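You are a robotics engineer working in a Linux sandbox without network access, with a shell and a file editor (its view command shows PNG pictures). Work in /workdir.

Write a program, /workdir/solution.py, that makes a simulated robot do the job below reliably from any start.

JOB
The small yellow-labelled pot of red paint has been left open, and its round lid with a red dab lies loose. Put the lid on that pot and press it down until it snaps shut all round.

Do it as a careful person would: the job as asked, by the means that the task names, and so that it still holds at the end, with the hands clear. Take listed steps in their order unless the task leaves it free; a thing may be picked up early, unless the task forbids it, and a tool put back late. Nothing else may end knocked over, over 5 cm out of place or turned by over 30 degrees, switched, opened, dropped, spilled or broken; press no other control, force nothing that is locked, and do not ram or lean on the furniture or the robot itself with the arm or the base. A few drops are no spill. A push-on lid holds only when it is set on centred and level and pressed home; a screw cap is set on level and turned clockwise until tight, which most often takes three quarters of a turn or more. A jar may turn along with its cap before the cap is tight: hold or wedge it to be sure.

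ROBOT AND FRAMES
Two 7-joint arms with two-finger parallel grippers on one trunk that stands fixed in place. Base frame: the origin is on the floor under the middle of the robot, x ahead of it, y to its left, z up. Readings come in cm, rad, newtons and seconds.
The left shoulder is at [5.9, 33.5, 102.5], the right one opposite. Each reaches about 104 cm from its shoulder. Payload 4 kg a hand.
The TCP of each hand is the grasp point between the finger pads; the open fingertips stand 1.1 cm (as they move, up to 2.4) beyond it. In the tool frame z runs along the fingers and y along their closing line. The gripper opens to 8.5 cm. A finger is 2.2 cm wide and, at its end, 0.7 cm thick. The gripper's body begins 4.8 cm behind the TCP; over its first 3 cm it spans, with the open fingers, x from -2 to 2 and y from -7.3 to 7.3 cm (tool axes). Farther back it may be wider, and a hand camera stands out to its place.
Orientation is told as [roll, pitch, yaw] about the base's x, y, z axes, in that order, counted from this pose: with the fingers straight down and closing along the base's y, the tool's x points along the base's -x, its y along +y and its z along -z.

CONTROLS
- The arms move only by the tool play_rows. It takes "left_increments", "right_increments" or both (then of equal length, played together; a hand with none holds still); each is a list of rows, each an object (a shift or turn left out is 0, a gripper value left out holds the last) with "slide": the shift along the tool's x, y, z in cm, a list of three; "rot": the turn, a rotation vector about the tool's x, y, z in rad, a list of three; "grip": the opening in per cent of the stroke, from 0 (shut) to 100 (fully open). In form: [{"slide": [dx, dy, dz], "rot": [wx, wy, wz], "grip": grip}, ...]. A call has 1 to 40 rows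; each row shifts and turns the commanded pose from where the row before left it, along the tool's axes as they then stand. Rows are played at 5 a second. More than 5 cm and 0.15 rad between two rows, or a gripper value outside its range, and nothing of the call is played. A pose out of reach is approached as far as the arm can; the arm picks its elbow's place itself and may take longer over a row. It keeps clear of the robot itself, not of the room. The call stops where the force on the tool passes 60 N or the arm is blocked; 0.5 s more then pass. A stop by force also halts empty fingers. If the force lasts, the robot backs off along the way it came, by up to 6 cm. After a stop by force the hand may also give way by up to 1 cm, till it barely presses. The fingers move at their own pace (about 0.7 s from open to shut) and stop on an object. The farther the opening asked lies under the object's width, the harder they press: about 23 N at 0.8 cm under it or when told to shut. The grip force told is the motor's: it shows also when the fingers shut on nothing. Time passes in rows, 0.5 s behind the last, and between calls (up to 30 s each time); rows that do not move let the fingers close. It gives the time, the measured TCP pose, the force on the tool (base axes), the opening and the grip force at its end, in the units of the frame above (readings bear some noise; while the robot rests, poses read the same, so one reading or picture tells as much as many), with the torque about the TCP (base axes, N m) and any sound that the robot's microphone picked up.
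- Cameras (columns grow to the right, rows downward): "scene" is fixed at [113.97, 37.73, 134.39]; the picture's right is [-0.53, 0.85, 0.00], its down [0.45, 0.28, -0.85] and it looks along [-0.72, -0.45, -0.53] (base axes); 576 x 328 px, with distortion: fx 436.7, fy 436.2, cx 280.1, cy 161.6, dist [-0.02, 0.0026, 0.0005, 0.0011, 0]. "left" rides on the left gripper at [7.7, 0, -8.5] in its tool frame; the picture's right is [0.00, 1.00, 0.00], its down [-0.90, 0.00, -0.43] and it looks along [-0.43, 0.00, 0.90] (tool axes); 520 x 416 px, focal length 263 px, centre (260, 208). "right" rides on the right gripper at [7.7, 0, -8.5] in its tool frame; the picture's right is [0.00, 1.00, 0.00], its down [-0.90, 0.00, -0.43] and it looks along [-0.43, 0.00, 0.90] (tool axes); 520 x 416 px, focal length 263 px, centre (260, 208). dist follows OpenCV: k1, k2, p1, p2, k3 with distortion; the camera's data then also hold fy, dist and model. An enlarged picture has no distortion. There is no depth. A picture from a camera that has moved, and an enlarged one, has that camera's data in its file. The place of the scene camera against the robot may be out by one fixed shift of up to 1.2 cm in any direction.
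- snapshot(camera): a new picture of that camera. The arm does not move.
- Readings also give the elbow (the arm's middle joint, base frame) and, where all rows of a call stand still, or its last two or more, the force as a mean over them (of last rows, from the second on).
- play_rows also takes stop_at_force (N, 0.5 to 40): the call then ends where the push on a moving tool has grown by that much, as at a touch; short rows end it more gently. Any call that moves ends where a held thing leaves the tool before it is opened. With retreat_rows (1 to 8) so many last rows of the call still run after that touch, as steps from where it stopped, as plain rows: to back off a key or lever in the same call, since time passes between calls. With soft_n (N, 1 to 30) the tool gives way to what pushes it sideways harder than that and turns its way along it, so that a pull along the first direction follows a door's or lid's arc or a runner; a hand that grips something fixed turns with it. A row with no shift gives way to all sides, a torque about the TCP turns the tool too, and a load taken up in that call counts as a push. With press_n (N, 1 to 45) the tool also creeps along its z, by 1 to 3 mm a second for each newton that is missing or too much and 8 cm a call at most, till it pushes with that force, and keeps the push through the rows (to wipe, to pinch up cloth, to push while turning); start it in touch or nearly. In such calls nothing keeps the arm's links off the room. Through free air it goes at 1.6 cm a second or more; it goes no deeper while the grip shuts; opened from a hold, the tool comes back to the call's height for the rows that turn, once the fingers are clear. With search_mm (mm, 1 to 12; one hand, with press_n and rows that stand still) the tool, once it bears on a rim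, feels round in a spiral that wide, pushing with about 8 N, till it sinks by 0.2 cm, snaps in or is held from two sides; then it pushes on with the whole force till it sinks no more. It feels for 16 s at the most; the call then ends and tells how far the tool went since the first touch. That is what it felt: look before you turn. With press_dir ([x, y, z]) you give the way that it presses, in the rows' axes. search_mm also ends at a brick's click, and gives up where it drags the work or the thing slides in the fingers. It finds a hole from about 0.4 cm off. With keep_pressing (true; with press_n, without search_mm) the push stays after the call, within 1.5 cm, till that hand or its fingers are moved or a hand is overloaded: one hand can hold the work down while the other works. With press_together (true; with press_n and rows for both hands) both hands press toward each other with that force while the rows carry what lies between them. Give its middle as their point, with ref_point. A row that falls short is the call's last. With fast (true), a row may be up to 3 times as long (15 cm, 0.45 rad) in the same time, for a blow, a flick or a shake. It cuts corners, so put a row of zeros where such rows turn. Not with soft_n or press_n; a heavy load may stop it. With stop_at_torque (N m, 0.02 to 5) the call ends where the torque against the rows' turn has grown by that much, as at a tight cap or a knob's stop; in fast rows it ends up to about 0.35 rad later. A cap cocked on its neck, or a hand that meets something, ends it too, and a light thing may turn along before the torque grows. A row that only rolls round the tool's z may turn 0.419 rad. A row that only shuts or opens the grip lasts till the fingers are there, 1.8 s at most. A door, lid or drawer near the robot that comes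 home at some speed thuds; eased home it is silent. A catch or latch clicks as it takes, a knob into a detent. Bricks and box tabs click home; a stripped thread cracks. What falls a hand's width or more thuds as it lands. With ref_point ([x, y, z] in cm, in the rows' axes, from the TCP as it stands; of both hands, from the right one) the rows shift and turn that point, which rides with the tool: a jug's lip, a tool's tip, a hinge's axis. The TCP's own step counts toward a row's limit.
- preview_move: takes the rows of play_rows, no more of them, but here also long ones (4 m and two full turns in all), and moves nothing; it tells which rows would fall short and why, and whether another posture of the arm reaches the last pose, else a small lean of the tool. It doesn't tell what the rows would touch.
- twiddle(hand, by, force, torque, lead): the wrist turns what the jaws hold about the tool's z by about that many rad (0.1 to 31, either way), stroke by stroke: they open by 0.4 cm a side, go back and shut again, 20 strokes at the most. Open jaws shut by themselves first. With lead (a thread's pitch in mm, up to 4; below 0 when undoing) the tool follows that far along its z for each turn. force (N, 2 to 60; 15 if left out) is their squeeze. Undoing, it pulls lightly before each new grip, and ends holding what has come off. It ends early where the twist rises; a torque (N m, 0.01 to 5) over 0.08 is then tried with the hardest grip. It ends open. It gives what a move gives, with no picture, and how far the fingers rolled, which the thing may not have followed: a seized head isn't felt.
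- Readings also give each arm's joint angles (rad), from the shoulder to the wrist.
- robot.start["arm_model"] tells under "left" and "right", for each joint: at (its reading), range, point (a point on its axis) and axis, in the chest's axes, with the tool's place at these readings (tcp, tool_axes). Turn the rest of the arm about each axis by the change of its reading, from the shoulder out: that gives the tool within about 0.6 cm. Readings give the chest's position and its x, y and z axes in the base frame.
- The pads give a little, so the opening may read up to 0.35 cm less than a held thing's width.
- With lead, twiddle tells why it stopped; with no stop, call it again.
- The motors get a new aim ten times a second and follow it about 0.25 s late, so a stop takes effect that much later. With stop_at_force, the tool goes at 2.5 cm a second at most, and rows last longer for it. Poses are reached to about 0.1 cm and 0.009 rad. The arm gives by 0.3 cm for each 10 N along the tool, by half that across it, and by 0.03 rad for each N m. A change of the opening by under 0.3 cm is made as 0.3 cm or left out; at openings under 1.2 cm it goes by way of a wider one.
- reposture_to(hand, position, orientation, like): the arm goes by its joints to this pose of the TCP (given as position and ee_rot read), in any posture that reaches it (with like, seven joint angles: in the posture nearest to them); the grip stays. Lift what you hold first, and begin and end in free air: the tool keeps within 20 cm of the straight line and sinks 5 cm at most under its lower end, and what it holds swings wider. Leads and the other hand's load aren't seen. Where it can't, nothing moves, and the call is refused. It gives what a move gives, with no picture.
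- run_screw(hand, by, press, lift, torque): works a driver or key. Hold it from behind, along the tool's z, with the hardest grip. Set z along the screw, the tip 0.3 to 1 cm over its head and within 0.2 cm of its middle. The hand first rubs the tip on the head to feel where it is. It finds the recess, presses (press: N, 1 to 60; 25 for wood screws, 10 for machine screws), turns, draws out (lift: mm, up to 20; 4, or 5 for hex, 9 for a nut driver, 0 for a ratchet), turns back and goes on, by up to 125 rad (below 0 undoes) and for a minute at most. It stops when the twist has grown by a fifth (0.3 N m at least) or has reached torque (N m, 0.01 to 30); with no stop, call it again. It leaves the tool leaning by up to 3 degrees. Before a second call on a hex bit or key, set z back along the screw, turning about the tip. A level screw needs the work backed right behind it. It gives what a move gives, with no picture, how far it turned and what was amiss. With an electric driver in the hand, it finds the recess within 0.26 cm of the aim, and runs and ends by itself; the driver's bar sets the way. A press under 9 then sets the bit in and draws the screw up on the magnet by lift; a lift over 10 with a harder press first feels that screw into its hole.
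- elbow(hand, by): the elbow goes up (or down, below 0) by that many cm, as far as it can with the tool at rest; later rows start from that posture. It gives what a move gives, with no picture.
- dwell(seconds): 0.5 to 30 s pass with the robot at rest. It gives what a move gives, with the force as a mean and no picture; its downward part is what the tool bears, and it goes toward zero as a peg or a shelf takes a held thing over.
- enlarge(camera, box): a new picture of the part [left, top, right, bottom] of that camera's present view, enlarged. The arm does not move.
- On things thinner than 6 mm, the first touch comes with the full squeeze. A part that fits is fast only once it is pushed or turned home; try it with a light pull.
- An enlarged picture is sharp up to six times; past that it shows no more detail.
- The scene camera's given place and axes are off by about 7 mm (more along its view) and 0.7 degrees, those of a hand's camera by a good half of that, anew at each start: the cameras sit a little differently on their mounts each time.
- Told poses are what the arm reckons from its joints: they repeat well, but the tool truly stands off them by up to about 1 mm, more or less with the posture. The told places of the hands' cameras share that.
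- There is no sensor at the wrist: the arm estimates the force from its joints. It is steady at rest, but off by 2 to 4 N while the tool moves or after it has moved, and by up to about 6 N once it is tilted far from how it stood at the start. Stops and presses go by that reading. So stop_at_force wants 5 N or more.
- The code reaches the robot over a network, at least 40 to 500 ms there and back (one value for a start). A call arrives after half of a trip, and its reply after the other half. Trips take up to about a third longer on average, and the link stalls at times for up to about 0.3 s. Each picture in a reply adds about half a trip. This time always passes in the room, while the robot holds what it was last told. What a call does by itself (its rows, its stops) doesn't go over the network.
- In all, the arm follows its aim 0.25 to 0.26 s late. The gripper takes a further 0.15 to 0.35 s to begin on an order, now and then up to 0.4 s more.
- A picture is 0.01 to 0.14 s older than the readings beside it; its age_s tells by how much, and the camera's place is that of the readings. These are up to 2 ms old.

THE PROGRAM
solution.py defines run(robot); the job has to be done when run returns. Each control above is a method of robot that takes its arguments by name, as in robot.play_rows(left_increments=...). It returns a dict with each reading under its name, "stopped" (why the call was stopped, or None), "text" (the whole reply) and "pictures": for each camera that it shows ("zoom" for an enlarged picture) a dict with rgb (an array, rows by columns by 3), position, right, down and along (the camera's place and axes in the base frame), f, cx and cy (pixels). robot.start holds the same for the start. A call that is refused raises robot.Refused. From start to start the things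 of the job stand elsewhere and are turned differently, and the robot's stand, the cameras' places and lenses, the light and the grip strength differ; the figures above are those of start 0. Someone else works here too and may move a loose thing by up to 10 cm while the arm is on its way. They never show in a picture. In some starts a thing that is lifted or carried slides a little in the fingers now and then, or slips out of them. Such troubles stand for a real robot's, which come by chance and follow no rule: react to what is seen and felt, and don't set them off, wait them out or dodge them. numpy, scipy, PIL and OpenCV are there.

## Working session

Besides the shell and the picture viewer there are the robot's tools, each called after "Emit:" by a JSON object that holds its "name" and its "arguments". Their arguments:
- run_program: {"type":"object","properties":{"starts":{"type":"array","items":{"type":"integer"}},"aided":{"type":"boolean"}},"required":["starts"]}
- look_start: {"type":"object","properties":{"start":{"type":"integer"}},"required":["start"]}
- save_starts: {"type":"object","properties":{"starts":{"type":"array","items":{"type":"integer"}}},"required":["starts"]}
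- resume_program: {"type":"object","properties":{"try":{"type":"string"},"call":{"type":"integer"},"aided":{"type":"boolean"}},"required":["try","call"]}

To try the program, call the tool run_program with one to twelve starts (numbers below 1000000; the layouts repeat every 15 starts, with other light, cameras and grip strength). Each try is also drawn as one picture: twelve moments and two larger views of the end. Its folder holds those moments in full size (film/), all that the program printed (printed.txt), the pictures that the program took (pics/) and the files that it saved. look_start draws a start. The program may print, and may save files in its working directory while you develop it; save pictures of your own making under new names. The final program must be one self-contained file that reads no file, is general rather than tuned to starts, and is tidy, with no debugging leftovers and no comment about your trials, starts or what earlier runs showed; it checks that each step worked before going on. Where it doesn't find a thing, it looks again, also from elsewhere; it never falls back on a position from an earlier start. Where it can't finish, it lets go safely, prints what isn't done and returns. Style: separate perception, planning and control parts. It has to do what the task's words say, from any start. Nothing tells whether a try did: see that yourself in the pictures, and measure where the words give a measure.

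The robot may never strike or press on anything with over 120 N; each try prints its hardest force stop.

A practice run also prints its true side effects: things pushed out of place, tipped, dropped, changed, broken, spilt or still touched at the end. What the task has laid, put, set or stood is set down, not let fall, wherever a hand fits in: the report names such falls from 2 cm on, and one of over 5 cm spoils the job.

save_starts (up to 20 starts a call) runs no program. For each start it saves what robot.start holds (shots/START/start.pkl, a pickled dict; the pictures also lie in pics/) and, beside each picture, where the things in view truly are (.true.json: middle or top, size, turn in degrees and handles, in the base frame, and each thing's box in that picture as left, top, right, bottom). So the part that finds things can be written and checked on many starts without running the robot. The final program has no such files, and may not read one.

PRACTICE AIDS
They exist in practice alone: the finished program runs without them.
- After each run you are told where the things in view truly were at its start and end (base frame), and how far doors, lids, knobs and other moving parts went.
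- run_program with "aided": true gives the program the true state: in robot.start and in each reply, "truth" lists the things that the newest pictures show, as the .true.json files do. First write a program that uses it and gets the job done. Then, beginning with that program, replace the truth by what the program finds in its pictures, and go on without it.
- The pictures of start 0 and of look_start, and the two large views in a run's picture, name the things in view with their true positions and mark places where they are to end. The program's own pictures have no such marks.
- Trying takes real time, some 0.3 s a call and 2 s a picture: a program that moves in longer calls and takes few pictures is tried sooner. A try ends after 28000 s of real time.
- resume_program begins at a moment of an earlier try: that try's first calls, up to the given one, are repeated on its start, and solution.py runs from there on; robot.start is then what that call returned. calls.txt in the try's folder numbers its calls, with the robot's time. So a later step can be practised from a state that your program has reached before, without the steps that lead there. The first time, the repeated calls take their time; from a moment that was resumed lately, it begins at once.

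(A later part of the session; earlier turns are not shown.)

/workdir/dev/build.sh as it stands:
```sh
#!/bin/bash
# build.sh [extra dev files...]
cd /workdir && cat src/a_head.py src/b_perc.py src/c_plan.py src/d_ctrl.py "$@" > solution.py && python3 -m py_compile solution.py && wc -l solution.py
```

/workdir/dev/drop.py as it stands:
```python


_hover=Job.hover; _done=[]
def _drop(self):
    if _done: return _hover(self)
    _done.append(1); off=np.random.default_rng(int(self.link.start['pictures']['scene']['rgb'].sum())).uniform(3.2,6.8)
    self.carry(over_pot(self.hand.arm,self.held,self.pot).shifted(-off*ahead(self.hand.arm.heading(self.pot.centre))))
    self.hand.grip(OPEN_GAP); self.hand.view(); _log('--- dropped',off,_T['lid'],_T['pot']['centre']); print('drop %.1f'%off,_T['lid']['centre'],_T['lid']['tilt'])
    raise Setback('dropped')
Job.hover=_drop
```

```bash
cd /workdir && sed -n '/# Taking the lid/,/# Setting it on/p' src/d_ctrl.py; dev/build.sh dev/trace.py dev/drop.py
```

```text
    # Taking the lid

    def choose_grasp(self, plan):
        """The working hand's grasp by this plan; the other hand takes over where it does far better."""
        effort, grasp = plan(self.hand.arm)
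        if plan(self.idle.arm)[0] < effort - 0.25:
            self.begin_with(self.idle)
            raise Setback("the other hand is better placed")
        if grasp is None:
            raise Impasse("neither hand can take the lid where it lies")
        return grasp

    def approach(self, grasp):
        self.go(at_height(grasp, max(self.safe_height, grasp.position[2] + 2.0)))
        if self.hand.feel_toward(grasp.shifted(2.0 * UP), step=0.5):
            self.failed_grasps.append(grasp)
            raise Setback("something is in the hand's way")
        self.hand.calibrate()

    def pinch(self, grasp, lid):
        hand = self.hand
        if hand.feel_toward(grasp):
            hand.move(hand.pose.shifted(0.55 * UP))
        hand.grip(2 * LID_RADIUS - 1.0)
        if not hand.holds_lid:
            self.failed_grasps.append(grasp)
            raise Setback("the fingers did not close on the lid")
        self.held = hand.pose.to_tool(lid)
        self.held.centre[1] = 0.0

    def pick_up(self, lid):
        """Comes down over the lid, measures it once more and pinches it."""
        grasp = self.choose_grasp(lambda arm: plan_grasp(arm, lid, self.pot, self.failed_grasps))
        self.approach(grasp)
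        measure = measure_upturned_lid if lid.upturned else measure_lid
        seen = measure(self.hand.close_up(self.hand.view(), lid), lid)
        if seen is None or length(seen.centre - lid.centre) > 1.0:
            raise Setback("the lid has moved")
        self.pinch(grasp.shifted(seen.centre - lid.centre), seen)

    def lay_flat(self, lid):
        grasp = self.choose_grasp(lambda arm: plan_leaning_grasp(arm, lid, self.pot))
        self.approach(grasp)
        self.pinch(grasp, lid)
        self.let_go()

    def turn_over(self, lid):
        """Rolls an upturned lid past upright and stands it on its edge, from where it tips face up."""
        self.pick_up(lid)
        hand, place, height = self.hand, clear_of(self.pot, self.free_place), self.safe_height + 3.0
        hand.travel(Pose(flat(place) + height * UP, hand_axes(hand.arm.heading(place), TIPPING_LEAN)), height)
        hand.roll_half_round()
        hand.feel_toward(at_height(hand.pose, place[2]), step=0.4)
        self.held = None
        self.let_go()

    def lid_face_up(self):
        """Finds the lid, and rights it where it lies upside down or leans on something."""
        for _ in range(4):
            lid = self.find_lid()
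            if self.free_place is None:
                self.free_place = lid.foot
            if lid.upturned:
                self.turn_over(lid)
            elif lid.tilt > STEEP and not rests_on(lid, self.pot):
                self.lay_flat(lid)
            else:
                return lid
        raise Setback("the lid would not lie face up")

    def let_go(self):
        """Frees the hand; a lid that is still in it is first set down where it first lay."""
        hand, height = self.hand, self.safe_height + 2.0
        if self.held and hand.holds_lid:
            place = clear_of(self.pot, self.free_place)
            above = hand.arm.pointing_at(flat(place) + (height - 2.0) * UP, TIP_ON_LID, levelling_lean(self.held))
            hand.travel(above, height)
            hand.feel_toward(at_height(above, place[2]), step=0.4)
        self.held = None
        hand.grip(OPEN_GAP)
        hand.rise(height)
        hand.turn_camera_ahead()

    # Setting it on the pot
1109 solution.py
```

Emit:
{"name": "run_program", "arguments": {"starts": [186,187,194,195,196,197,198,199], "aided": true}}

```text
start 186: the program ran to its end; ended at 168 s after 92 calls; force stops 0; side effects: none; picture: runs/030_start186/film.png
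truly, at the start (base frame, cm): red paint pot middle [74.6, -10.7, 80.0], turned -76.0 degrees
truly, at the end (base frame, cm): red paint pot middle [74.6, -10.8, 80.0], turned -77.0 degrees; red paint pot lid middle [74.6, -10.8, 82.9], turned -95.0 degrees
drop 6.1 [69.5, -11.9, 79.1] 62
Starting over: dropped.
Starting over: the other hand is better placed.
Done: the lid was heard to snap, and sits centred and level on the pot.

start 187: the program ran to its end; ended at 132 s after 82 calls; force stops 0; side effects: none; picture: runs/030_start187/film.png
truly, at the start (base frame, cm): red paint pot middle [83.2, -12.7, 80.0], turned -69.0 degrees; red paint pot lid middle [72.0, 2.0, 76.4], turned -90.0 degrees
truly, at the end (base frame, cm): red paint pot middle [83.2, -12.7, 80.0], turned -68.0 degrees; red paint pot lid middle [83.1, -12.7, 83.0], turned 68.0 degrees; folded apron middle [74.0, -38.6, 79.0], turned -90.0 degrees; plywood board middle [73.3, -37.9, 76.5], turned -93.0 degrees; gift tag middle [73.8, -41.5, 80.8], turned -82.0 degrees; flowered beaker middle [94.7, -28.3, 81.1], turned -65.0 degrees; white paint brush middle [97.6, -27.7, 85.9], turned -78.0 degrees
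truly, parts that move: left screen wing turns from -100 (shut) to 100 (open) degrees: -34.7 at the start, -34.7 to -34.7 on the way, -34.7 at the end
drop 4.0 [75.7, -14.9, 77.5] 180
Starting over: dropped.
Done: the lid was heard to snap, and sits centred and level on the pot.

start 194: the program ran to its end; ended at 128 s after 82 calls; force stops 0; side effects: none; picture: runs/030_start194/film.png
truly, at the start (base frame, cm): red paint pot middle [72.3, -12.9, 80.0], turned -125.0 degrees; red paint pot lid middle [72.0, 7.0, 76.4], turned -90.0 degrees
truly, at the end (base frame, cm): red paint pot middle [72.3, -12.9, 80.0], turned -125.0 degrees; red paint pot lid middle [72.3, -12.9, 82.9], turned 105.0 degrees; folded apron middle [74.0, -33.6, 79.0], turned -90.0 degrees; plywood board middle [73.3, -32.9, 76.5], turned -93.0 degrees; gift tag middle [73.8, -36.5, 80.8], turned -82.0 degrees; flowered beaker middle [94.7, -23.3, 81.1], turned -65.0 degrees; white paint brush middle [97.6, -22.7, 85.9], turned -78.0 degrees
drop 4.3 [63.4, -15.5, 77.5] 180
Starting over: dropped.
Done: the lid was heard to snap, and sits centred and level on the pot.

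start 195: the program ran to its end; ended at 165 s after 96 calls; force stops 0; side effects: none; picture: runs/030_start195/film.png
truly, at the start (base frame, cm): red paint pot middle [76.5, -7.2, 80.0], turned -111.0 degrees; gift tag middle [73.8, -36.5, 80.8], turned -82.0 degrees; folded apron middle [74.0, -33.6, 79.0], turned -90.0 degrees; plywood board middle [73.3, -32.9, 76.5], turned -93.0 degrees
truly, at the end (base frame, cm): red paint pot middle [76.5, -7.2, 80.0], turned -111.0 degrees; red paint pot lid middle [76.5, -7.2, 82.9], turned 47.0 degrees; folded apron middle [74.0, -33.6, 79.0], turned -90.0 degrees; plywood board middle [73.3, -32.9, 76.5], turned -93.0 degrees; gift tag middle [73.8, -36.5, 80.8], turned -82.0 degrees; flowered beaker middle [94.7, -23.3, 81.1], turned -65.0 degrees; white paint brush middle [97.6, -22.7, 85.9], turned -78.0 degrees
drop 4.8 [67.2, -11.3, 77.5] 180
Starting over: dropped.
Starting over: stopped in row 7 (right hand): the held thing left the tool; the commanded pose is now the measured one.
Done: the lid was heard to snap, and sits centred and level on the pot.

start 196: the program ran to its end; ended at 193 s after 108 calls; force stops 0; side effects: none; picture: runs/030_start196/film.png
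truly, at the start (base frame, cm): red paint pot middle [84.9, -17.4, 80.0], turned -103.0 degrees; gift tag middle [78.8, -41.5, 80.8], turned -82.0 degrees; folded apron middle [79.0, -38.6, 79.0], turned -90.0 degrees; plywood board middle [78.3, -37.9, 76.5], turned -93.0 degrees; red paint pot lid middle [77.0, 2.0, 76.4], turned -90.0 degrees
truly, at the end (base frame, cm): red paint pot middle [84.9, -17.4, 80.0], turned -103.0 degrees; red paint pot lid middle [84.9, -17.4, 82.9], turned 126.0 degrees; folded apron middle [79.0, -38.6, 79.0], turned -90.0 degrees; plywood board middle [78.3, -37.9, 76.5], turned -93.0 degrees; gift tag middle [78.8, -41.5, 80.8], turned -82.0 degrees
drop 5.1 [74.2, -17.2, 77.5] 180
Starting over: dropped.
Starting over: the pot is out of reach with the lid held like this.
Done: the lid was heard to snap, and sits centred and level on the pot.

start 197: the program ran to its end; ended at 223 s after 125 calls; force stops 0; side effects: none; picture: runs/030_start197/film.png
truly, at the start (base frame, cm): red paint pot middle [74.7, -15.2, 80.0], turned 19.0 degrees; gift tag middle [73.8, -36.5, 80.8], turned -82.0 degrees; folded apron middle [74.0, -33.6, 79.0], turned -90.0 degrees; plywood board middle [73.3, -32.9, 76.5], turned -93.0 degrees; red paint pot lid middle [72.0, 7.0, 76.4], turned -90.0 degrees
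truly, at the end (base frame, cm): red paint pot middle [74.6, -15.2, 80.0], turned 20.0 degrees; red paint pot lid middle [74.6, -15.2, 82.9], turned -117.0 degrees; gift tag middle [73.8, -36.5, 80.8], turned -82.0 degrees; folded apron middle [74.0, -33.6, 79.0], turned -90.0 degrees; plywood board middle [73.3, -32.9, 76.5], turned -93.0 degrees
truly, parts that move: left screen wing turns from -100 (shut) to 100 (open) degrees: -34.7 at the start, -34.7 to -34.7 on the way, -34.7 at the end
drop 4.2 [65.7, -16.8, 77.5] 180
Starting over: dropped.
Starting over: stopped in row 16 (right hand): the held thing left the tool; the commanded pose is now the measured one.
Starting over: the fingers did not close on the lid.
Starting over: the other hand is better placed.
Starting over: stopped in row 8 (left hand): the held thing left the tool; the commanded pose is now the measured one.
Done: the lid was heard to snap, and sits centred and level on the pot.

start 198: the program ran to its end; ended at 153 s after 85 calls; force stops 0; side effects: none; picture: runs/030_start198/film.png
truly, at the start (base frame, cm): red paint pot middle [83.9, -8.5, 80.0], turned 109.0 degrees
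truly, at the end (base frame, cm): red paint pot middle [83.9, -8.5, 80.0], turned 109.0 degrees; red paint pot lid middle [83.9, -8.5, 83.0], turned 62.0 degrees; folded apron middle [79.1, -33.6, 79.0], turned -90.0 degrees; plywood board middle [78.4, -32.9, 76.5], turned -93.0 degrees; gift tag middle [78.8, -36.5, 80.8], turned -82.0 degrees
drop 3.9 [75.0, -10.7, 77.5] 180
Starting over: dropped.
Done: the lid was heard to snap, and sits centred and level on the pot.

start 199: the program ran to its end; ended at 157 s after 106 calls; force stops 0; side effects: none; picture: runs/030_start199/film.png
truly, at the start (base frame, cm): red paint pot middle [85.9, -10.1, 80.0], turned -112.0 degrees; red paint pot lid middle [77.0, 7.0, 76.4], turned -90.0 degrees; gift tag middle [78.8, -36.5, 80.8], turned -82.0 degrees; folded apron middle [79.0, -33.6, 79.0], turned -90.0 degrees; plywood board middle [78.3, -32.9, 76.5], turned -93.0 degrees
truly, at the end (base frame, cm): red paint pot middle [85.9, -10.1, 80.0], turned -112.0 degrees; red paint pot lid middle [85.9, -10.2, 83.0], turned -101.0 degrees; folded apron middle [79.0, -33.6, 79.0], turned -90.0 degrees; plywood board middle [78.3, -32.9, 76.5], turned -93.0 degrees; gift tag middle [78.8, -36.5, 80.8], turned -82.0 degrees
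Starting over: stopped in row 5 (right hand): the held thing left the tool; the commanded pose is now the measured one.
drop 6.5 [81.2, -11.6, 80.3] 70
Starting over: dropped.
Starting over: stopped in row 7 (right hand): the held thing left the tool; the commanded pose is now the measured one.
Done: the lid was heard to snap, and sits centred and level on the pot.
```

```bash
cd /workdir && grep -B14 -m1 "move<let_go" runs/030_start196/trace.txt | grep -v -E "view<|enlarged<" | sed -E 's/\| pot \[[^]]*\]\/[0-9]+//; s/ F\[[^]]*\]//' | cut -c1-150; dev/build.sh; grep -n -i -E "trial|start [0-9]|debug|TODO|open\(|truth|pickle" solution.py; awk 'length>118' solution.py | wc -l
```

```text
      measure_lid 0.3s [75.48  0.11 76.76] tilt 1.0 s0.96 err [ 0.08 -0.19 -0.04]
59 feel_toward<pinch<pick_up r p[75.61, 0.13, 77.91] rot[0.017, 0.368, -2.688] gap 8.51/0  lid [75.4, 0.3, 76.4]/0
60 grip<pinch<pick_up r p[75.61, 0.14, 77.95] rot[0.017, 0.368, -2.688] gap 6.95/22  lid [75.5, 0.2, 76.5]/3
61 move<rise<go<carry r p[75.62, 0.14, 86.39] rot[0.017, 0.368, -2.688] gap 6.93/22  lid [75.4, 0.1, 84.8]/6
62 move<go<carry<measure_rim r p[77.47, -19.08, 86.65] rot[0.001, 0.375, -2.944] gap 6.93/22  lid [77.3, -19.0, 85.0]/7
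      measure_pot 0.2s [ 84.87 -17.59  82.77] tilt 0.0 s0.95 err [-0.03 -0.19 -0.13]
65 move<go<carry<hover r p[84.93, -17.56, 86.47] rot[-0.002, 0.381, -2.944] gap 6.93/22  lid [84.7, -17.5, 84.9]/7
      measure_lid 1.8s [ 84.70 -17.67  85.26] tilt 6.2 s0.91 err [ 0.04 -0.16 -0.03]
      paint_shows_beside 0.0s False
68 move<rise<let_go r p[85.0, -17.57, 88.48] rot[-0.002, 0.381, -2.944] gap 6.93/22  lid [84.8, -17.5, 86.9]/7
69 move<let_go r p[77.15, 0.99, 88.35] rot[0.005, 0.356, -2.693] gap 6.93/21  lid [76.9, 1.0, 86.7]/6
1063 solution.py
0
```

Emit:
{"name": "run_program", "arguments": {"starts": [30000,41101,52202,63303,74404,85505,96606,107707,118808,129909,141010,152111]}}

```text
start 30000: the program ran to its end; ended at 64 s after 45 calls; force stops 0; side effects: none; picture: runs/031_start30000/film.png
truly, at the start (base frame, cm): red paint pot middle [76.5, -7.2, 80.0], turned -111.0 degrees; red paint pot lid middle [72.0, 7.0, 76.4], turned -90.0 degrees
truly, at the end (base frame, cm): red paint pot middle [76.5, -7.3, 80.0], turned -111.0 degrees; red paint pot lid middle [76.5, -7.3, 82.9], turned -101.0 degrees; folded apron middle [74.1, -33.6, 79.0], turned -90.0 degrees; plywood board middle [73.4, -32.9, 76.5], turned -93.0 degrees; gift tag middle [73.8, -36.5, 80.8], turned -82.0 degrees; flowered beaker middle [94.7, -23.3, 81.1], turned -65.0 degrees; white paint brush middle [97.6, -22.7, 85.9], turned -78.0 degrees
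Done: the lid was heard to snap, and sits centred and level on the pot.

start 41101: the program ran to its end; ended at 65 s after 46 calls; force stops 0; side effects: none; picture: runs/031_start41101/film.png
truly, at the start (base frame, cm): red paint pot middle [84.9, -17.4, 80.0], turned -103.0 degrees; red paint pot lid middle [77.0, 2.0, 76.4], turned -90.0 degrees
truly, at the end (base frame, cm): red paint pot middle [84.9, -17.4, 80.0], turned -103.0 degrees; red paint pot lid middle [84.9, -17.4, 82.9], turned -105.0 degrees; folded apron middle [79.1, -38.6, 79.0], turned -90.0 degrees; plywood board middle [78.4, -37.9, 76.5], turned -93.0 degrees; gift tag middle [78.8, -41.5, 80.8], turned -82.0 degrees
Done: the lid was heard to snap, and sits centred and level on the pot.

start 52202: the program ran to its end; ended at 75 s after 45 calls; force stops 0; side effects: none; picture: runs/031_start52202/film.png
truly, at the start (base frame, cm): red paint pot middle [74.7, -15.2, 80.0], turned 19.0 degrees; red paint pot lid middle [72.0, 7.0, 76.4], turned -90.0 degrees
truly, at the end (base frame, cm): red paint pot middle [74.7, -15.2, 80.0], turned 19.0 degrees; red paint pot lid middle [74.7, -15.2, 82.9], turned -106.0 degrees; folded apron middle [74.0, -33.6, 79.0], turned -90.0 degrees; plywood board middle [73.3, -32.9, 76.5], turned -93.0 degrees; gift tag middle [73.8, -36.5, 80.8], turned -82.0 degrees; flowered beaker middle [94.7, -23.3, 81.1], turned -65.0 degrees; white paint brush middle [97.6, -22.7, 85.9], turned -78.0 degrees
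Done: the lid was heard to snap, and sits centred and level on the pot.

start 63303: the program ran to its end; ended at 78 s after 45 calls; force stops 0; side effects: none; picture: runs/031_start63303/film.png
truly, at the start (base frame, cm): red paint pot middle [83.9, -8.5, 80.0], turned 109.0 degrees; folded apron middle [79.0, -33.6, 79.0], turned -90.0 degrees; gift tag middle [78.8, -36.5, 80.8], turned -82.0 degrees; red paint pot lid middle [77.0, 7.0, 76.4], turned -90.0 degrees; plywood board middle [78.3, -32.9, 76.5], turned -93.0 degrees
truly, at the end (base frame, cm): red paint pot middle [83.9, -8.5, 80.0], turned 109.0 degrees; red paint pot lid middle [83.9, -8.5, 82.9], turned -102.0 degrees; folded apron middle [79.0, -33.6, 79.0], turned -90.0 degrees; plywood board middle [78.3, -32.9, 76.5], turned -93.0 degrees; gift tag middle [78.8, -36.5, 80.8], turned -82.0 degrees
Done: the lid was heard to snap, and sits centred and level on the pot.

start 74404: the program ran to its end; ended at 70 s after 48 calls; force stops 0; side effects: none; picture: runs/031_start74404/film.png
truly, at the start (base frame, cm): red paint pot middle [85.9, -10.1, 80.0], turned -112.0 degrees; red paint pot lid middle [77.0, 7.0, 76.4], turned -90.0 degrees; gift tag middle [78.8, -36.5, 80.8], turned -82.0 degrees; folded apron middle [79.0, -33.6, 79.0], turned -90.0 degrees; plywood board middle [78.3, -32.9, 76.5], turned -93.0 degrees
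truly, at the end (base frame, cm): red paint pot middle [85.9, -10.2, 80.0], turned -111.0 degrees; red paint pot lid middle [85.9, -10.2, 82.9], turned -103.0 degrees; folded apron middle [79.0, -33.6, 79.0], turned -90.0 degrees; plywood board middle [78.3, -32.9, 76.5], turned -93.0 degrees; gift tag middle [78.8, -36.5, 80.8], turned -82.0 degrees
Done: the lid was heard to snap, and sits centred and level on the pot.

start 85505: the program ran to its end; ended at 64 s after 45 calls; force stops 0; side effects: none; picture: runs/031_start85505/film.png
truly, at the start (base frame, cm): red paint pot middle [76.8, -13.3, 80.0], turned 64.0 degrees; gift tag middle [78.8, -36.5, 80.8], turned -82.0 degrees; folded apron middle [79.0, -33.6, 79.0], turned -90.0 degrees; plywood board middle [78.3, -32.9, 76.5], turned -93.0 degrees
truly, at the end (base frame, cm): red paint pot middle [76.8, -13.2, 80.0], turned 64.0 degrees; red paint pot lid middle [76.8, -13.2, 82.9], turned -103.0 degrees; folded apron middle [79.0, -33.6, 79.0], turned -90.0 degrees; plywood board middle [78.3, -32.9, 76.5], turned -93.0 degrees; gift tag middle [78.8, -36.5, 80.8], turned -82.0 degrees
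Done: the lid was heard to snap, and sits centred and level on the pot.

start 96606: the program ran to its end; ended at 85 s after 45 calls; force stops 0; side effects: none; picture: runs/031_start96606/film.png
truly, at the start (base frame, cm): red paint pot middle [74.6, -10.7, 80.0], turned -76.0 degrees
truly, at the end (base frame, cm): red paint pot middle [74.6, -10.7, 80.0], turned -77.0 degrees; red paint pot lid middle [74.6, -10.7, 82.9], turned -100.0 degrees; folded apron middle [84.0, -28.6, 79.0], turned -90.0 degrees; gift tag middle [83.8, -31.5, 80.8], turned -82.0 degrees; plywood board middle [83.3, -27.9, 76.5], turned -93.0 degrees
Done: the lid was heard to snap, and sits centred and level on the pot.

start 107707: the program ran to its end; ended at 55 s after 56 calls; force stops 0; side effects: none; picture: runs/031_start107707/film.png
truly, at the start (base frame, cm): red paint pot middle [83.2, -12.7, 80.0], turned -69.0 degrees; red paint pot lid middle [72.0, 2.0, 76.4], turned -90.0 degrees
truly, at the end (base frame, cm): red paint pot middle [83.2, -12.7, 80.0], turned -69.0 degrees; red paint pot lid middle [72.0, 2.0, 76.4], turned -90.0 degrees; folded apron middle [74.1, -38.6, 79.0], turned -90.0 degrees; plywood board middle [73.4, -37.9, 76.5], turned -93.0 degrees; gift tag middle [73.8, -41.5, 80.8], turned -82.0 degrees; flowered beaker middle [94.7, -28.3, 81.1], turned -65.0 degrees; white paint brush middle [97.6, -27.7, 85.9], turned -78.0 degrees
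Starting over: the right hand fell short of its goal.
Starting over: the right hand fell short of its goal.
Starting over: the right hand fell short of its goal.
Starting over: the right hand fell short of its goal.
Starting over: the right hand fell short of its goal.
Starting over: the right hand fell short of its goal.
Starting over: the right hand fell short of its goal.
Starting over: the right hand fell short of its goal.
Starting over: the right hand fell short of its goal.
Starting over: the right hand fell short of its goal.
Starting over: the right hand fell short of its goal.
Starting over: the right hand fell short of its goal.
Not done: the lid is not shut on the pot, because 12 attempts failed.

start 118808: the program ran to its end; ended at 70 s after 45 calls; force stops 0; side effects: none; picture: runs/031_start118808/film.png
truly, at the start (base frame, cm): red paint pot middle [85.6, -15.0, 80.0], turned -165.0 degrees
truly, at the end (base frame, cm): red paint pot middle [85.6, -15.0, 80.0], turned -165.0 degrees; red paint pot lid middle [85.6, -15.0, 82.9], turned -102.0 degrees; folded apron middle [84.1, -38.6, 79.0], turned -90.0 degrees
Done: the lid was heard to snap, and sits centred and level on the pot.

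start 129909: the program ran to its end; ended at 69 s after 45 calls; force stops 0; side effects: none; picture: runs/031_start129909/film.png
truly, at the start (base frame, cm): red paint pot middle [76.7, -14.7, 80.0], turned -7.0 degrees; gift tag middle [73.8, -36.5, 80.8], turned -82.0 degrees; folded apron middle [74.0, -33.6, 79.0], turned -90.0 degrees; plywood board middle [73.3, -32.9, 76.5], turned -93.0 degrees; red paint pot lid middle [72.0, 7.0, 76.4], turned -90.0 degrees
truly, at the end (base frame, cm): red paint pot middle [76.7, -14.8, 80.0], turned -7.0 degrees; red paint pot lid middle [76.7, -14.8, 82.9], turned -104.0 degrees; folded apron middle [74.0, -33.6, 79.0], turned -90.0 degrees; plywood board middle [73.3, -32.9, 76.5], turned -93.0 degrees; gift tag middle [73.8, -36.5, 80.8], turned -82.0 degrees; flowered beaker middle [94.7, -23.3, 81.1], turned -65.0 degrees; white paint brush middle [97.6, -22.7, 85.9], turned -78.0 degrees
Done: the lid was heard to snap, and sits centred and level on the pot.

start 141010: the program ran to its end; ended at 63 s after 45 calls; force stops 0; side effects: none; picture: runs/031_start141010/film.png
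truly, at the start (base frame, cm): red paint pot middle [85.6, -7.8, 80.0], turned 117.0 degrees
truly, at the end (base frame, cm): red paint pot middle [85.6, -7.8, 80.0], turned 117.0 degrees; red paint pot lid middle [85.6, -7.8, 82.9], turned -102.0 degrees; folded apron middle [84.0, -28.6, 79.0], turned -90.0 degrees; gift tag middle [83.8, -31.5, 80.8], turned -82.0 degrees; plywood board middle [83.3, -27.9, 76.5], turned -93.0 degrees
Done: the lid was heard to snap, and sits centred and level on the pot.

start 152111: the program ran to its end; ended at 108 s after 56 calls; force stops 0; side effects: none; picture: runs/031_start152111/film.png
truly, at the start (base frame, cm): red paint pot middle [81.8, -15.6, 80.0], turned -59.0 degrees; gift tag middle [83.8, -36.5, 80.8], turned -82.0 degrees; folded apron middle [84.1, -33.6, 79.0], turned -90.0 degrees; plywood board middle [83.3, -32.9, 76.5], turned -93.0 degrees
truly, at the end (base frame, cm): red paint pot middle [81.8, -15.6, 80.0], turned -59.0 degrees; red paint pot lid middle [81.8, -15.6, 82.9], turned -105.0 degrees; folded apron middle [84.1, -33.6, 79.0], turned -90.0 degrees; plywood board middle [83.4, -32.9, 76.5], turned -93.0 degrees; gift tag middle [83.8, -36.5, 80.8], turned -82.0 degrees
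Starting over: stopped in row 5 (right hand): the held thing left the tool; the commanded pose is now the measured one.
Done: the lid was heard to snap, and sits centred and level on the pot.
```

```bash
cd /workdir; ls runs/031_start107707; cat runs/031_start107707/calls.txt | cut -c1-220 | head -70; cat runs/031_start107707/printed.txt
```

```text
calls.txt
film
film.png
pics
printed.txt
solution.py
1 2.8 s play_rows
2 6.7 s play_rows
3 10.5 s play_rows
4 13.4 s play_rows
5 14.6 s play_rows
6 14.7 s snapshot
7 15.4 s enlarge
8 15.6 s snapshot
9 16.3 s enlarge
10 18.7 s play_rows
11 19.8 s play_rows
12 19.9 s snapshot
13 20.6 s enlarge
14 21.7 s play_rows
15 22.8 s play_rows
16 22.9 s snapshot
17 23.6 s enlarge
18 24.7 s play_rows
19 25.9 s play_rows
20 25.9 s snapshot
21 26.6 s enlarge
22 27.7 s play_rows
23 28.9 s play_rows
24 29.0 s snapshot
25 29.7 s enlarge
26 30.8 s play_rows
27 31.9 s play_rows
28 32.0 s snapshot
29 32.7 s enlarge
30 33.8 s play_rows
31 35.0 s play_rows
32 35.0 s snapshot
33 35.8 s enlarge
34 36.8 s play_rows
35 38.0 s play_rows
36 38.1 s snapshot
37 38.8 s enlarge
38 39.8 s play_rows
39 41.0 s play_rows
40 41.1 s snapshot
41 41.9 s enlarge
42 43.0 s play_rows
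43 44.1 s play_rows
44 44.2 s snapshot
45 44.9 s enlarge
46 46.0 s play_rows
47 47.2 s play_rows
48 47.3 s snapshot
49 48.0 s enlarge
50 49.1 s play_rows
51 50.2 s play_rows
52 50.3 s snapshot
53 51.0 s enlarge
54 52.1 s play_rows
55 53.3 s play_rows
56 55.4 s play_rows
Starting over: the right hand fell short of its goal.
Starting over: the right hand fell short of its goal.
Starting over: the right hand fell short of its goal.
Starting over: the right hand fell short of its goal.
Starting over: the right hand fell short of its goal.
Starting over: the right hand fell short of its goal.
Starting over: the right hand fell short of its goal.
Starting over: the right hand fell short of its goal.
Starting over: the right hand fell short of its goal.
Starting over: the right hand fell short of its goal.
Starting over: the right hand fell short of its goal.
Starting over: the right hand fell short of its goal.
Not done: the lid is not shut on the pot, because 12 attempts failed.
```

```bash
cd /workdir; wc -l src/*; cat src/d_ctrl.py
```

```text
  116 src/a_head.py
  334 src/b_perc.py
  193 src/c_plan.py
  420 src/d_ctrl.py
 1063 total

# ---------------------------------------------------------------------------------------------
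# Control
# ---------------------------------------------------------------------------------------------

ATTEMPTS = 12
TOUCH_FORCE = 6.0
PRESS_FORCES = (20.0, 22.0, 24.0, 26.0)
CENTRED, LEVEL = 0.13, 0.05  # how near the lid has to lie to the middle and to level for a press
STEEP = 0.4  # a lid that leans by more is laid flat before it is taken to the pot


class Link:
    """Passes calls on to the robot and listens in each reply for the lid's snap."""

    def __init__(self, robot):
        self.robot = robot
        self.start = robot.start
        self.heard_snap = False

    def call(self, control, **arguments):
        try:
            reply = getattr(self.robot, control)(**arguments)
        except self.robot.Refused as refusal:
            raise Setback(f"{control} was refused: {refusal}") from refusal
        self.heard_snap |= any(line.startswith("heard") and "snap" in line for line in reply["text"].splitlines())
        return reply

    def picture(self, camera):
        return self.call("snapshot", camera=camera)["pictures"][camera]


class Hand:
    """Moves one hand and looks through its camera."""

    def __init__(self, link, side):
        self.link, self.side = link, side
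        self.arm = Arm(link.start, side)
        self.readings = link.start
        self.mount = np.zeros(6)

    def read(self, name):
        return self.readings[f"{self.side}_{name}"]

    @property
    def pose(self):
        axes = Rotation.from_euler("xyz", self.read("ee_rot")).as_matrix() @ np.diag([-1.0, 1.0, -1.0])
        return Pose(np.array(self.read("position"), float), axes)

    @property
    def holds_lid(self):
        return -0.5 < self.read("finger_gap") - 2 * LID_RADIUS < 0.12 and self.read("finger_force") > 5.0

    def play(self, rows, **options):
        self.readings = self.link.call("play_rows", **{f"{self.side}_increments": rows}, **options)
        return self.readings["stopped"]

    def rows_to(self, goal, step):
        """A straight way to a pose, and two rows for the arm to settle."""
        pose = self.pose
        shift, rotation = goal.position - pose.position, Rotation.from_matrix(pose.axes.T @ goal.axes).as_rotvec()
        count = int(np.clip(np.ceil(max(length(shift) / step, length(rotation) / 0.12)), 1, 38))
        return [{"slide": (shift / count @ pose.axes @ turn(rotation * k / count)).tolist(),
                 "rot": (rotation / count).tolist()} for k in range(count)] + [{}, {}]

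    def move(self, goal, step=3.0):
        stopped = self.play(self.rows_to(goal, step))
        if stopped or length(self.pose.position - goal.position) > 1.5:
            raise Setback(stopped or f"the {self.side} hand fell short of its goal")

    def feel_toward(self, goal, step=0.3):
        """Moves slowly until the goal or a touch, and tells whether it touched."""
        stopped = self.play(self.rows_to(goal, step), stop_at_force=TOUCH_FORCE)
        if stopped and "force" not in stopped:
            raise Setback(stopped)
        return bool(stopped)

    def rise(self, height):
        if self.pose.position[2] < height - 0.5:
            self.move(at_height(self.pose, height), step=2.0)

    def travel(self, goal, height):
        """Goes to a pose by way of a safe height."""
        self.rise(height)
        self.move(goal)

    def grip(self, gap):
        self.play([{"grip": 100.0 * gap / OPEN_GAP}, {}, {}])

    def press(self, direction, force):
        self.play([{}] * 6, press_n=force, press_dir=(direction @ self.pose.axes).tolist())

    def drag_to(self, position):
        """Moves sideways under a press, making up for what the arm gives."""
        for _ in range(4):
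            remaining = flat(position - self.pose.position)
            if length(remaining) < 0.05:
                break
            self.play(self.rows_to(self.pose.shifted(remaining), 0.25))

    def ease_off(self, direction, force):
        """Ends a press: the aim goes back by as much as the arm gave, and then clear."""
        self.play(self.rows_to(self.pose.shifted(-(2.5 + 0.1 * force) * direction), 1.0))

    def roll_half_round(self):
        """About the fingers, the way the wrist allows."""
        quarter = -np.copysign(np.pi / 2, self.read("joint angles")[6]) * self.arm.roll_sense
        for _ in range(2):
            self.move(Pose(self.pose.position, self.pose.axes @ turn([0.0, 0.0, quarter])))

    def turn_camera_ahead(self):
        if self.pose.axes[:, 0] @ ahead(self.arm.heading(self.pose.position)) < -0.3:
            self.roll_half_round()

    def view(self):
        return View(self.link.picture(self.side), self.mount)

    def enlarged(self, view, pixels, mount):
        """An enlarged picture of the part of the present view that has these pixels in it."""
        size = view.size * min(1.0, (np.ptp(pixels, axis=0) / view.size).max())
        corner = np.clip((pixels.min(axis=0) + pixels.max(axis=0) - size) / 2, 0, view.size - size)
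        box = [int(edge) for edge in (*corner, *(corner + size))]
        return View(self.link.call("enlarge", camera=self.side, box=box)["pictures"]["zoom"], mount)

    def close_up(self, view, disc):
        return self.enlarged(view, view.project(disc.polar([4.7], ANGLES)[:, 0]), self.mount)

    def calibrate(self):
        """Once, with the fingers open, works out how the camera sits on its mount."""
        if not self.mount.any():
            view, pose, gap = self.view(), self.pose, self.read("finger_gap")
            pixels = view.project(pose.position + finger_outline(gap)[0] @ pose.axes.T)
            mount = calibrate_mount(self.enlarged(view, np.r_[pixels - 25, pixels + 25], self.mount), pose, gap)
            if mount is not None:
                self.mount = mount


class Job:
    """The steps of the job, each of them checked, and what has been learnt of the lid and the pot."""

    def __init__(self, robot):
        self.link = Link(robot)
        self.hand, self.idle = Hand(self.link, "right"), Hand(self.link, "left")
        self.pot = None
        self.held = None  # the lid in the tool's frame, while it is in the hand
        self.free_place = None  # where the lid first lay
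        self.failed_grasps = []

    @property
    def safe_height(self):
        return carry_height(self.pot) if self.pot else WORK_HEIGHT + 15.0

    def go(self, goal):
        self.hand.travel(goal, self.safe_height)

    def begin_with(self, hand):
        """Parks the other hand and brings this one over the table."""
        if hand is not self.hand:
            self.hand, self.idle = hand, self.hand
        self.idle.travel(self.idle.arm.parking_pose(self.idle.pose.axes), self.safe_height + 3.0)
        hand.turn_camera_ahead()
        self.go(survey_pose(hand.arm, SURVEY_PLACES[0]))

    # Looking

    def viewpoints(self, spotter):
        """Moves the hand from viewpoint to viewpoint, and yields the place in view from each."""
        arm = self.hand.arm
        yield self.hand.pose.position[:2] + [12.0, 0.0]
        if self.pot:
            self.go(side_view_pose(arm, self.pot))
            yield self.pot.centre[:2]
        hint = spotter(View(self.link.picture("scene")), np.array([*SURVEY_PLACES[0], WORK_HEIGHT]))
        for place in ((hint.centre[:2],) if hint else ()) + SURVEY_PLACES:
            self.go(survey_pose(arm, place))
            yield place

    def find(self, name, *ways):
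        """Searches until a thing that is spotted in a wide picture is borne out by an enlarged one.

        Each way is a pair of functions: one that spots the thing and one that measures it.
        """
        for place in self.viewpoints(ways[0][0]):
            view = self.hand.view()
            for spotter, measure in ways:
                guess = spotter(view, np.array([*place, WORK_HEIGHT]))
                found = guess and measure(self.hand.close_up(view, guess), guess)
                if found:
                    return found
        raise Impasse(f"the {name} was not found")

    def find_pot(self):
        return self.find("open pot", (spot_pot, measure_pot))

    def find_lid(self):
        return self.find("lid", (spot_lid, measure_lid_either_way),
                         (lambda view, around: spot_upturned_lid(view, around, self.pot), measure_upturned_lid),
                         (lambda view, _: spot_leaning_lid(view, self.pot), measure_lid_either_way))

    def examine(self, lid):
        """Measures the lid from above, and the pot anew where it is in sight or under the lid."""
        self.go(viewing_pose(self.hand.arm, lid, self.pot))
        self.hand.calibrate()
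        view = self.hand.view()
        spotted = spot_lid(view, lid.centre, 15.0)
        if spotted and length(flat(spotted.centre - lid.centre)) > 1.5:
            lid = spotted
        close_up = self.hand.close_up(view, lid)
        lid = measure_lid(close_up, lid)
        if lid is None:
            raise Setback("the lid is not where it was last seen")
        if rests_on(lid, self.pot):
            self.pot = measure_rim_under(close_up, lid, self.pot) or self.pot
        else:
            self.pot = spot_pot(view, flat(lid.centre) + self.pot.centre[2] * UP, 18.0) or self.pot
        return lid

    # Taking the lid

    def choose_grasp(self, plan):
        """The working hand's grasp by this plan; the other hand takes over where it does far better."""
        effort, grasp = plan(self.hand.arm)
        if plan(self.idle.arm)[0] < effort - 0.25:
            self.begin_with(self.idle)
            raise Setback("the other hand is better placed")
        if grasp is None:
            raise Impasse("neither hand can take the lid where it lies")
        return grasp

    def approach(self, grasp):
        self.go(at_height(grasp, max(self.safe_height, grasp.position[2] + 2.0)))
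        if self.hand.feel_toward(grasp.shifted(2.0 * UP), step=0.5):
            self.failed_grasps.append(grasp)
            raise Setback("something is in the hand's way")
        self.hand.calibrate()

    def pinch(self, grasp, lid):
        hand = self.hand
        if hand.feel_toward(grasp):
            hand.move(hand.pose.shifted(0.55 * UP))
        hand.grip(2 * LID_RADIUS - 1.0)
        if not hand.holds_lid:
            self.failed_grasps.append(grasp)
            raise Setback("the fingers did not close on the lid")
        self.held = hand.pose.to_tool(lid)
        self.held.centre[1] = 0.0

    def pick_up(self, lid):
        """Comes down over the lid, measures it once more and pinches it."""
        grasp = self.choose_grasp(lambda arm: plan_grasp(arm, lid, self.pot, self.failed_grasps))
        self.approach(grasp)
        measure = measure_upturned_lid if lid.upturned else measure_lid
        seen = measure(self.hand.close_up(self.hand.view(), lid), lid)
        if seen is None or length(seen.centre - lid.centre) > 1.0:
            raise Setback("the lid has moved")
        self.pinch(grasp.shifted(seen.centre - lid.centre), seen)

    def lay_flat(self, lid):
        grasp = self.choose_grasp(lambda arm: plan_leaning_grasp(arm, lid, self.pot))
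        self.approach(grasp)
        self.pinch(grasp, lid)
        self.let_go()

    def turn_over(self, lid):
        """Rolls an upturned lid past upright and stands it on its edge, from where it tips face up."""
        self.pick_up(lid)
        hand, place, height = self.hand, clear_of(self.pot, self.free_place), self.safe_height + 3.0
        hand.travel(Pose(flat(place) + height * UP, hand_axes(hand.arm.heading(place), TIPPING_LEAN)), height)
        hand.roll_half_round()
        hand.feel_toward(at_height(hand.pose, place[2]), step=0.4)
        self.held = None
        self.let_go()

    def lid_face_up(self):
        """Finds the lid, and rights it where it lies upside down or leans on something."""
        for _ in range(4):
            lid = self.find_lid()
            if self.free_place is None:
                self.free_place = lid.foot
            if lid.upturned:
                self.turn_over(lid)
            elif lid.tilt > STEEP and not rests_on(lid, self.pot):
                self.lay_flat(lid)
            else:
                return lid
        raise Setback("the lid would not lie face up")

    def let_go(self):
        """Frees the hand; a lid that is still in it is first set down where it first lay."""
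        hand, height = self.hand, self.safe_height + 2.0
        if self.held and hand.holds_lid:
            place = clear_of(self.pot, self.free_place)
            above = hand.arm.pointing_at(flat(place) + (height - 2.0) * UP, TIP_ON_LID, levelling_lean(self.held))
            hand.travel(above, height)
            hand.feel_toward(at_height(above, place[2]), step=0.4)
        self.held = None
        hand.grip(OPEN_GAP)
        hand.rise(height)
        hand.turn_camera_ahead()

    # Setting it on the pot

    def carry(self, goal):
        if not self.hand.arm.reaches(goal, spare=1.0):
            raise Setback("the pot is out of reach with the lid held like this")
        self.go(goal)
        if not self.hand.holds_lid:
            raise Setback("the lid slipped out")

    def measure_rim(self):
        """Carries the lid up to the pot and measures its rim, wherever it now stands."""
        for _ in range(4):
            self.carry(short_of_pot(self.hand.arm, self.held, self.pot))
            expected = self.pot
            seen = measure_pot(self.hand.close_up(self.hand.view(), expected), expected)
            self.pot = seen or self.find_pot()
            if seen and length(seen.centre - expected.centre) < 1.0:
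                return
        raise Setback("the pot could not be measured")

    def hover(self):
        """Holds the lid level and centred over the pot, by where it is seen to sit in the fingers."""
        hand = self.hand
        for _ in range(5):
            self.carry(over_pot(hand.arm, self.held, self.pot))
            view, expected = hand.view(), hand.pose.to_base(self.held)
            lid = measure_lid(hand.close_up(view, expected), expected)
            if lid is None:
                raise Setback("the lid does not show in the fingers")
            self.held = hand.pose.to_tool(lid)
            if paint_shows_beside(view, lid, self.pot):
                self.measure_rim()
            elif length(off_centre(lid, self.pot)) < 0.3 and lid.tilt < LEVEL:
                return
        raise Setback("the lid could not be centred over the pot")

    def set_on(self):
        self.measure_rim()
        self.hover()
        goal = set_down_pose(self.hand.arm, self.held, self.pot)
        if not self.hand.feel_toward(goal.shifted(0.5 * UP)):
            self.hand.feel_toward(goal, step=0.15)
        lid = self.hand.pose.to_base(self.held)
        if lid.foot[2] > self.pot.centre[2] + 0.8:
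            raise Setback("the lid met something above the rim")
        self.hand.grip(OPEN_GAP)
        self.held = None
        return lid

    # Pressing it home

    def push(self, point, force, shift=None):
        """Presses down on a point of the lid with the shut fingers, and drags it by a shift if given."""
        hand, down = self.hand, self.hand.arm.press_direction(point)
        start = hand.arm.pointing_at(point - 1.5 * down, TIP_SHUT)
        hand.grip(0.0)
        hand.move(start, step=1.5)
        if not hand.feel_toward(start.shifted(3.2 * down), step=0.2):
            raise Setback("the lid was not felt")
        touch = hand.pose.position
        hand.press(down, force)
        if shift is not None:
            hand.drag_to(touch + shift)
        hand.ease_off(down, force)
        hand.grip(OPEN_GAP)

    def press_home(self, lid):
        """Centres the lid and presses it, until it has been heard to snap and is seen to sit true."""
        presses, tolerance = 0, CENTRED
        for _ in range(14):
            shift = off_centre(lid, self.pot)
            if presses and self.link.heard_snap and length(shift) < 2 * CENTRED and lid.tilt < LEVEL:
                return
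            if not within_drag_range(lid, self.pot) or presses == len(PRESS_FORCES):
                break
            if not self.link.heard_snap and (length(shift) > tolerance or lid.tilt > LEVEL):
                self.push(drag_point(lid, self.pot), TOUCH_FORCE, shift)
                tolerance = CENTRED
            else:
                self.push(lid.centre, PRESS_FORCES[presses])
                presses, tolerance = presses + 1, CENTRED / 3
            lid = self.examine(lid)
        raise Setback("the lid has not snapped shut")

    # The whole job

    def attempt(self):
        self.let_go()
        self.pot = self.pot or self.find_pot()
        lid = self.examine(self.lid_face_up())
        if not within_drag_range(lid, self.pot):
            self.pick_up(lid)
            lid = self.examine(self.set_on())
        self.press_home(lid)

    def finish(self):
        self.begin_with(self.hand)
        for _ in range(ATTEMPTS):
            try:
                return self.attempt()
            except Setback as setback:
                print(f"Starting over: {setback}.")
        raise Impasse(f"{ATTEMPTS} attempts failed")

    def withdraw(self):
        self.let_go()
        self.go(survey_pose(self.hand.arm, SURVEY_PLACES[0]))


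def run(robot):
    job = Job(robot)
    try:
        job.finish()
        print("Done: the lid was heard to snap, and sits centred and level on the pot.")
    except (Setback, Impasse) as trouble:
        print(f"Not done: the lid is not shut on the pot, because {trouble}.")
    try:
        job.withdraw()
    except Setback as trouble:
        print(f"The hand could not withdraw: {trouble}.")
```

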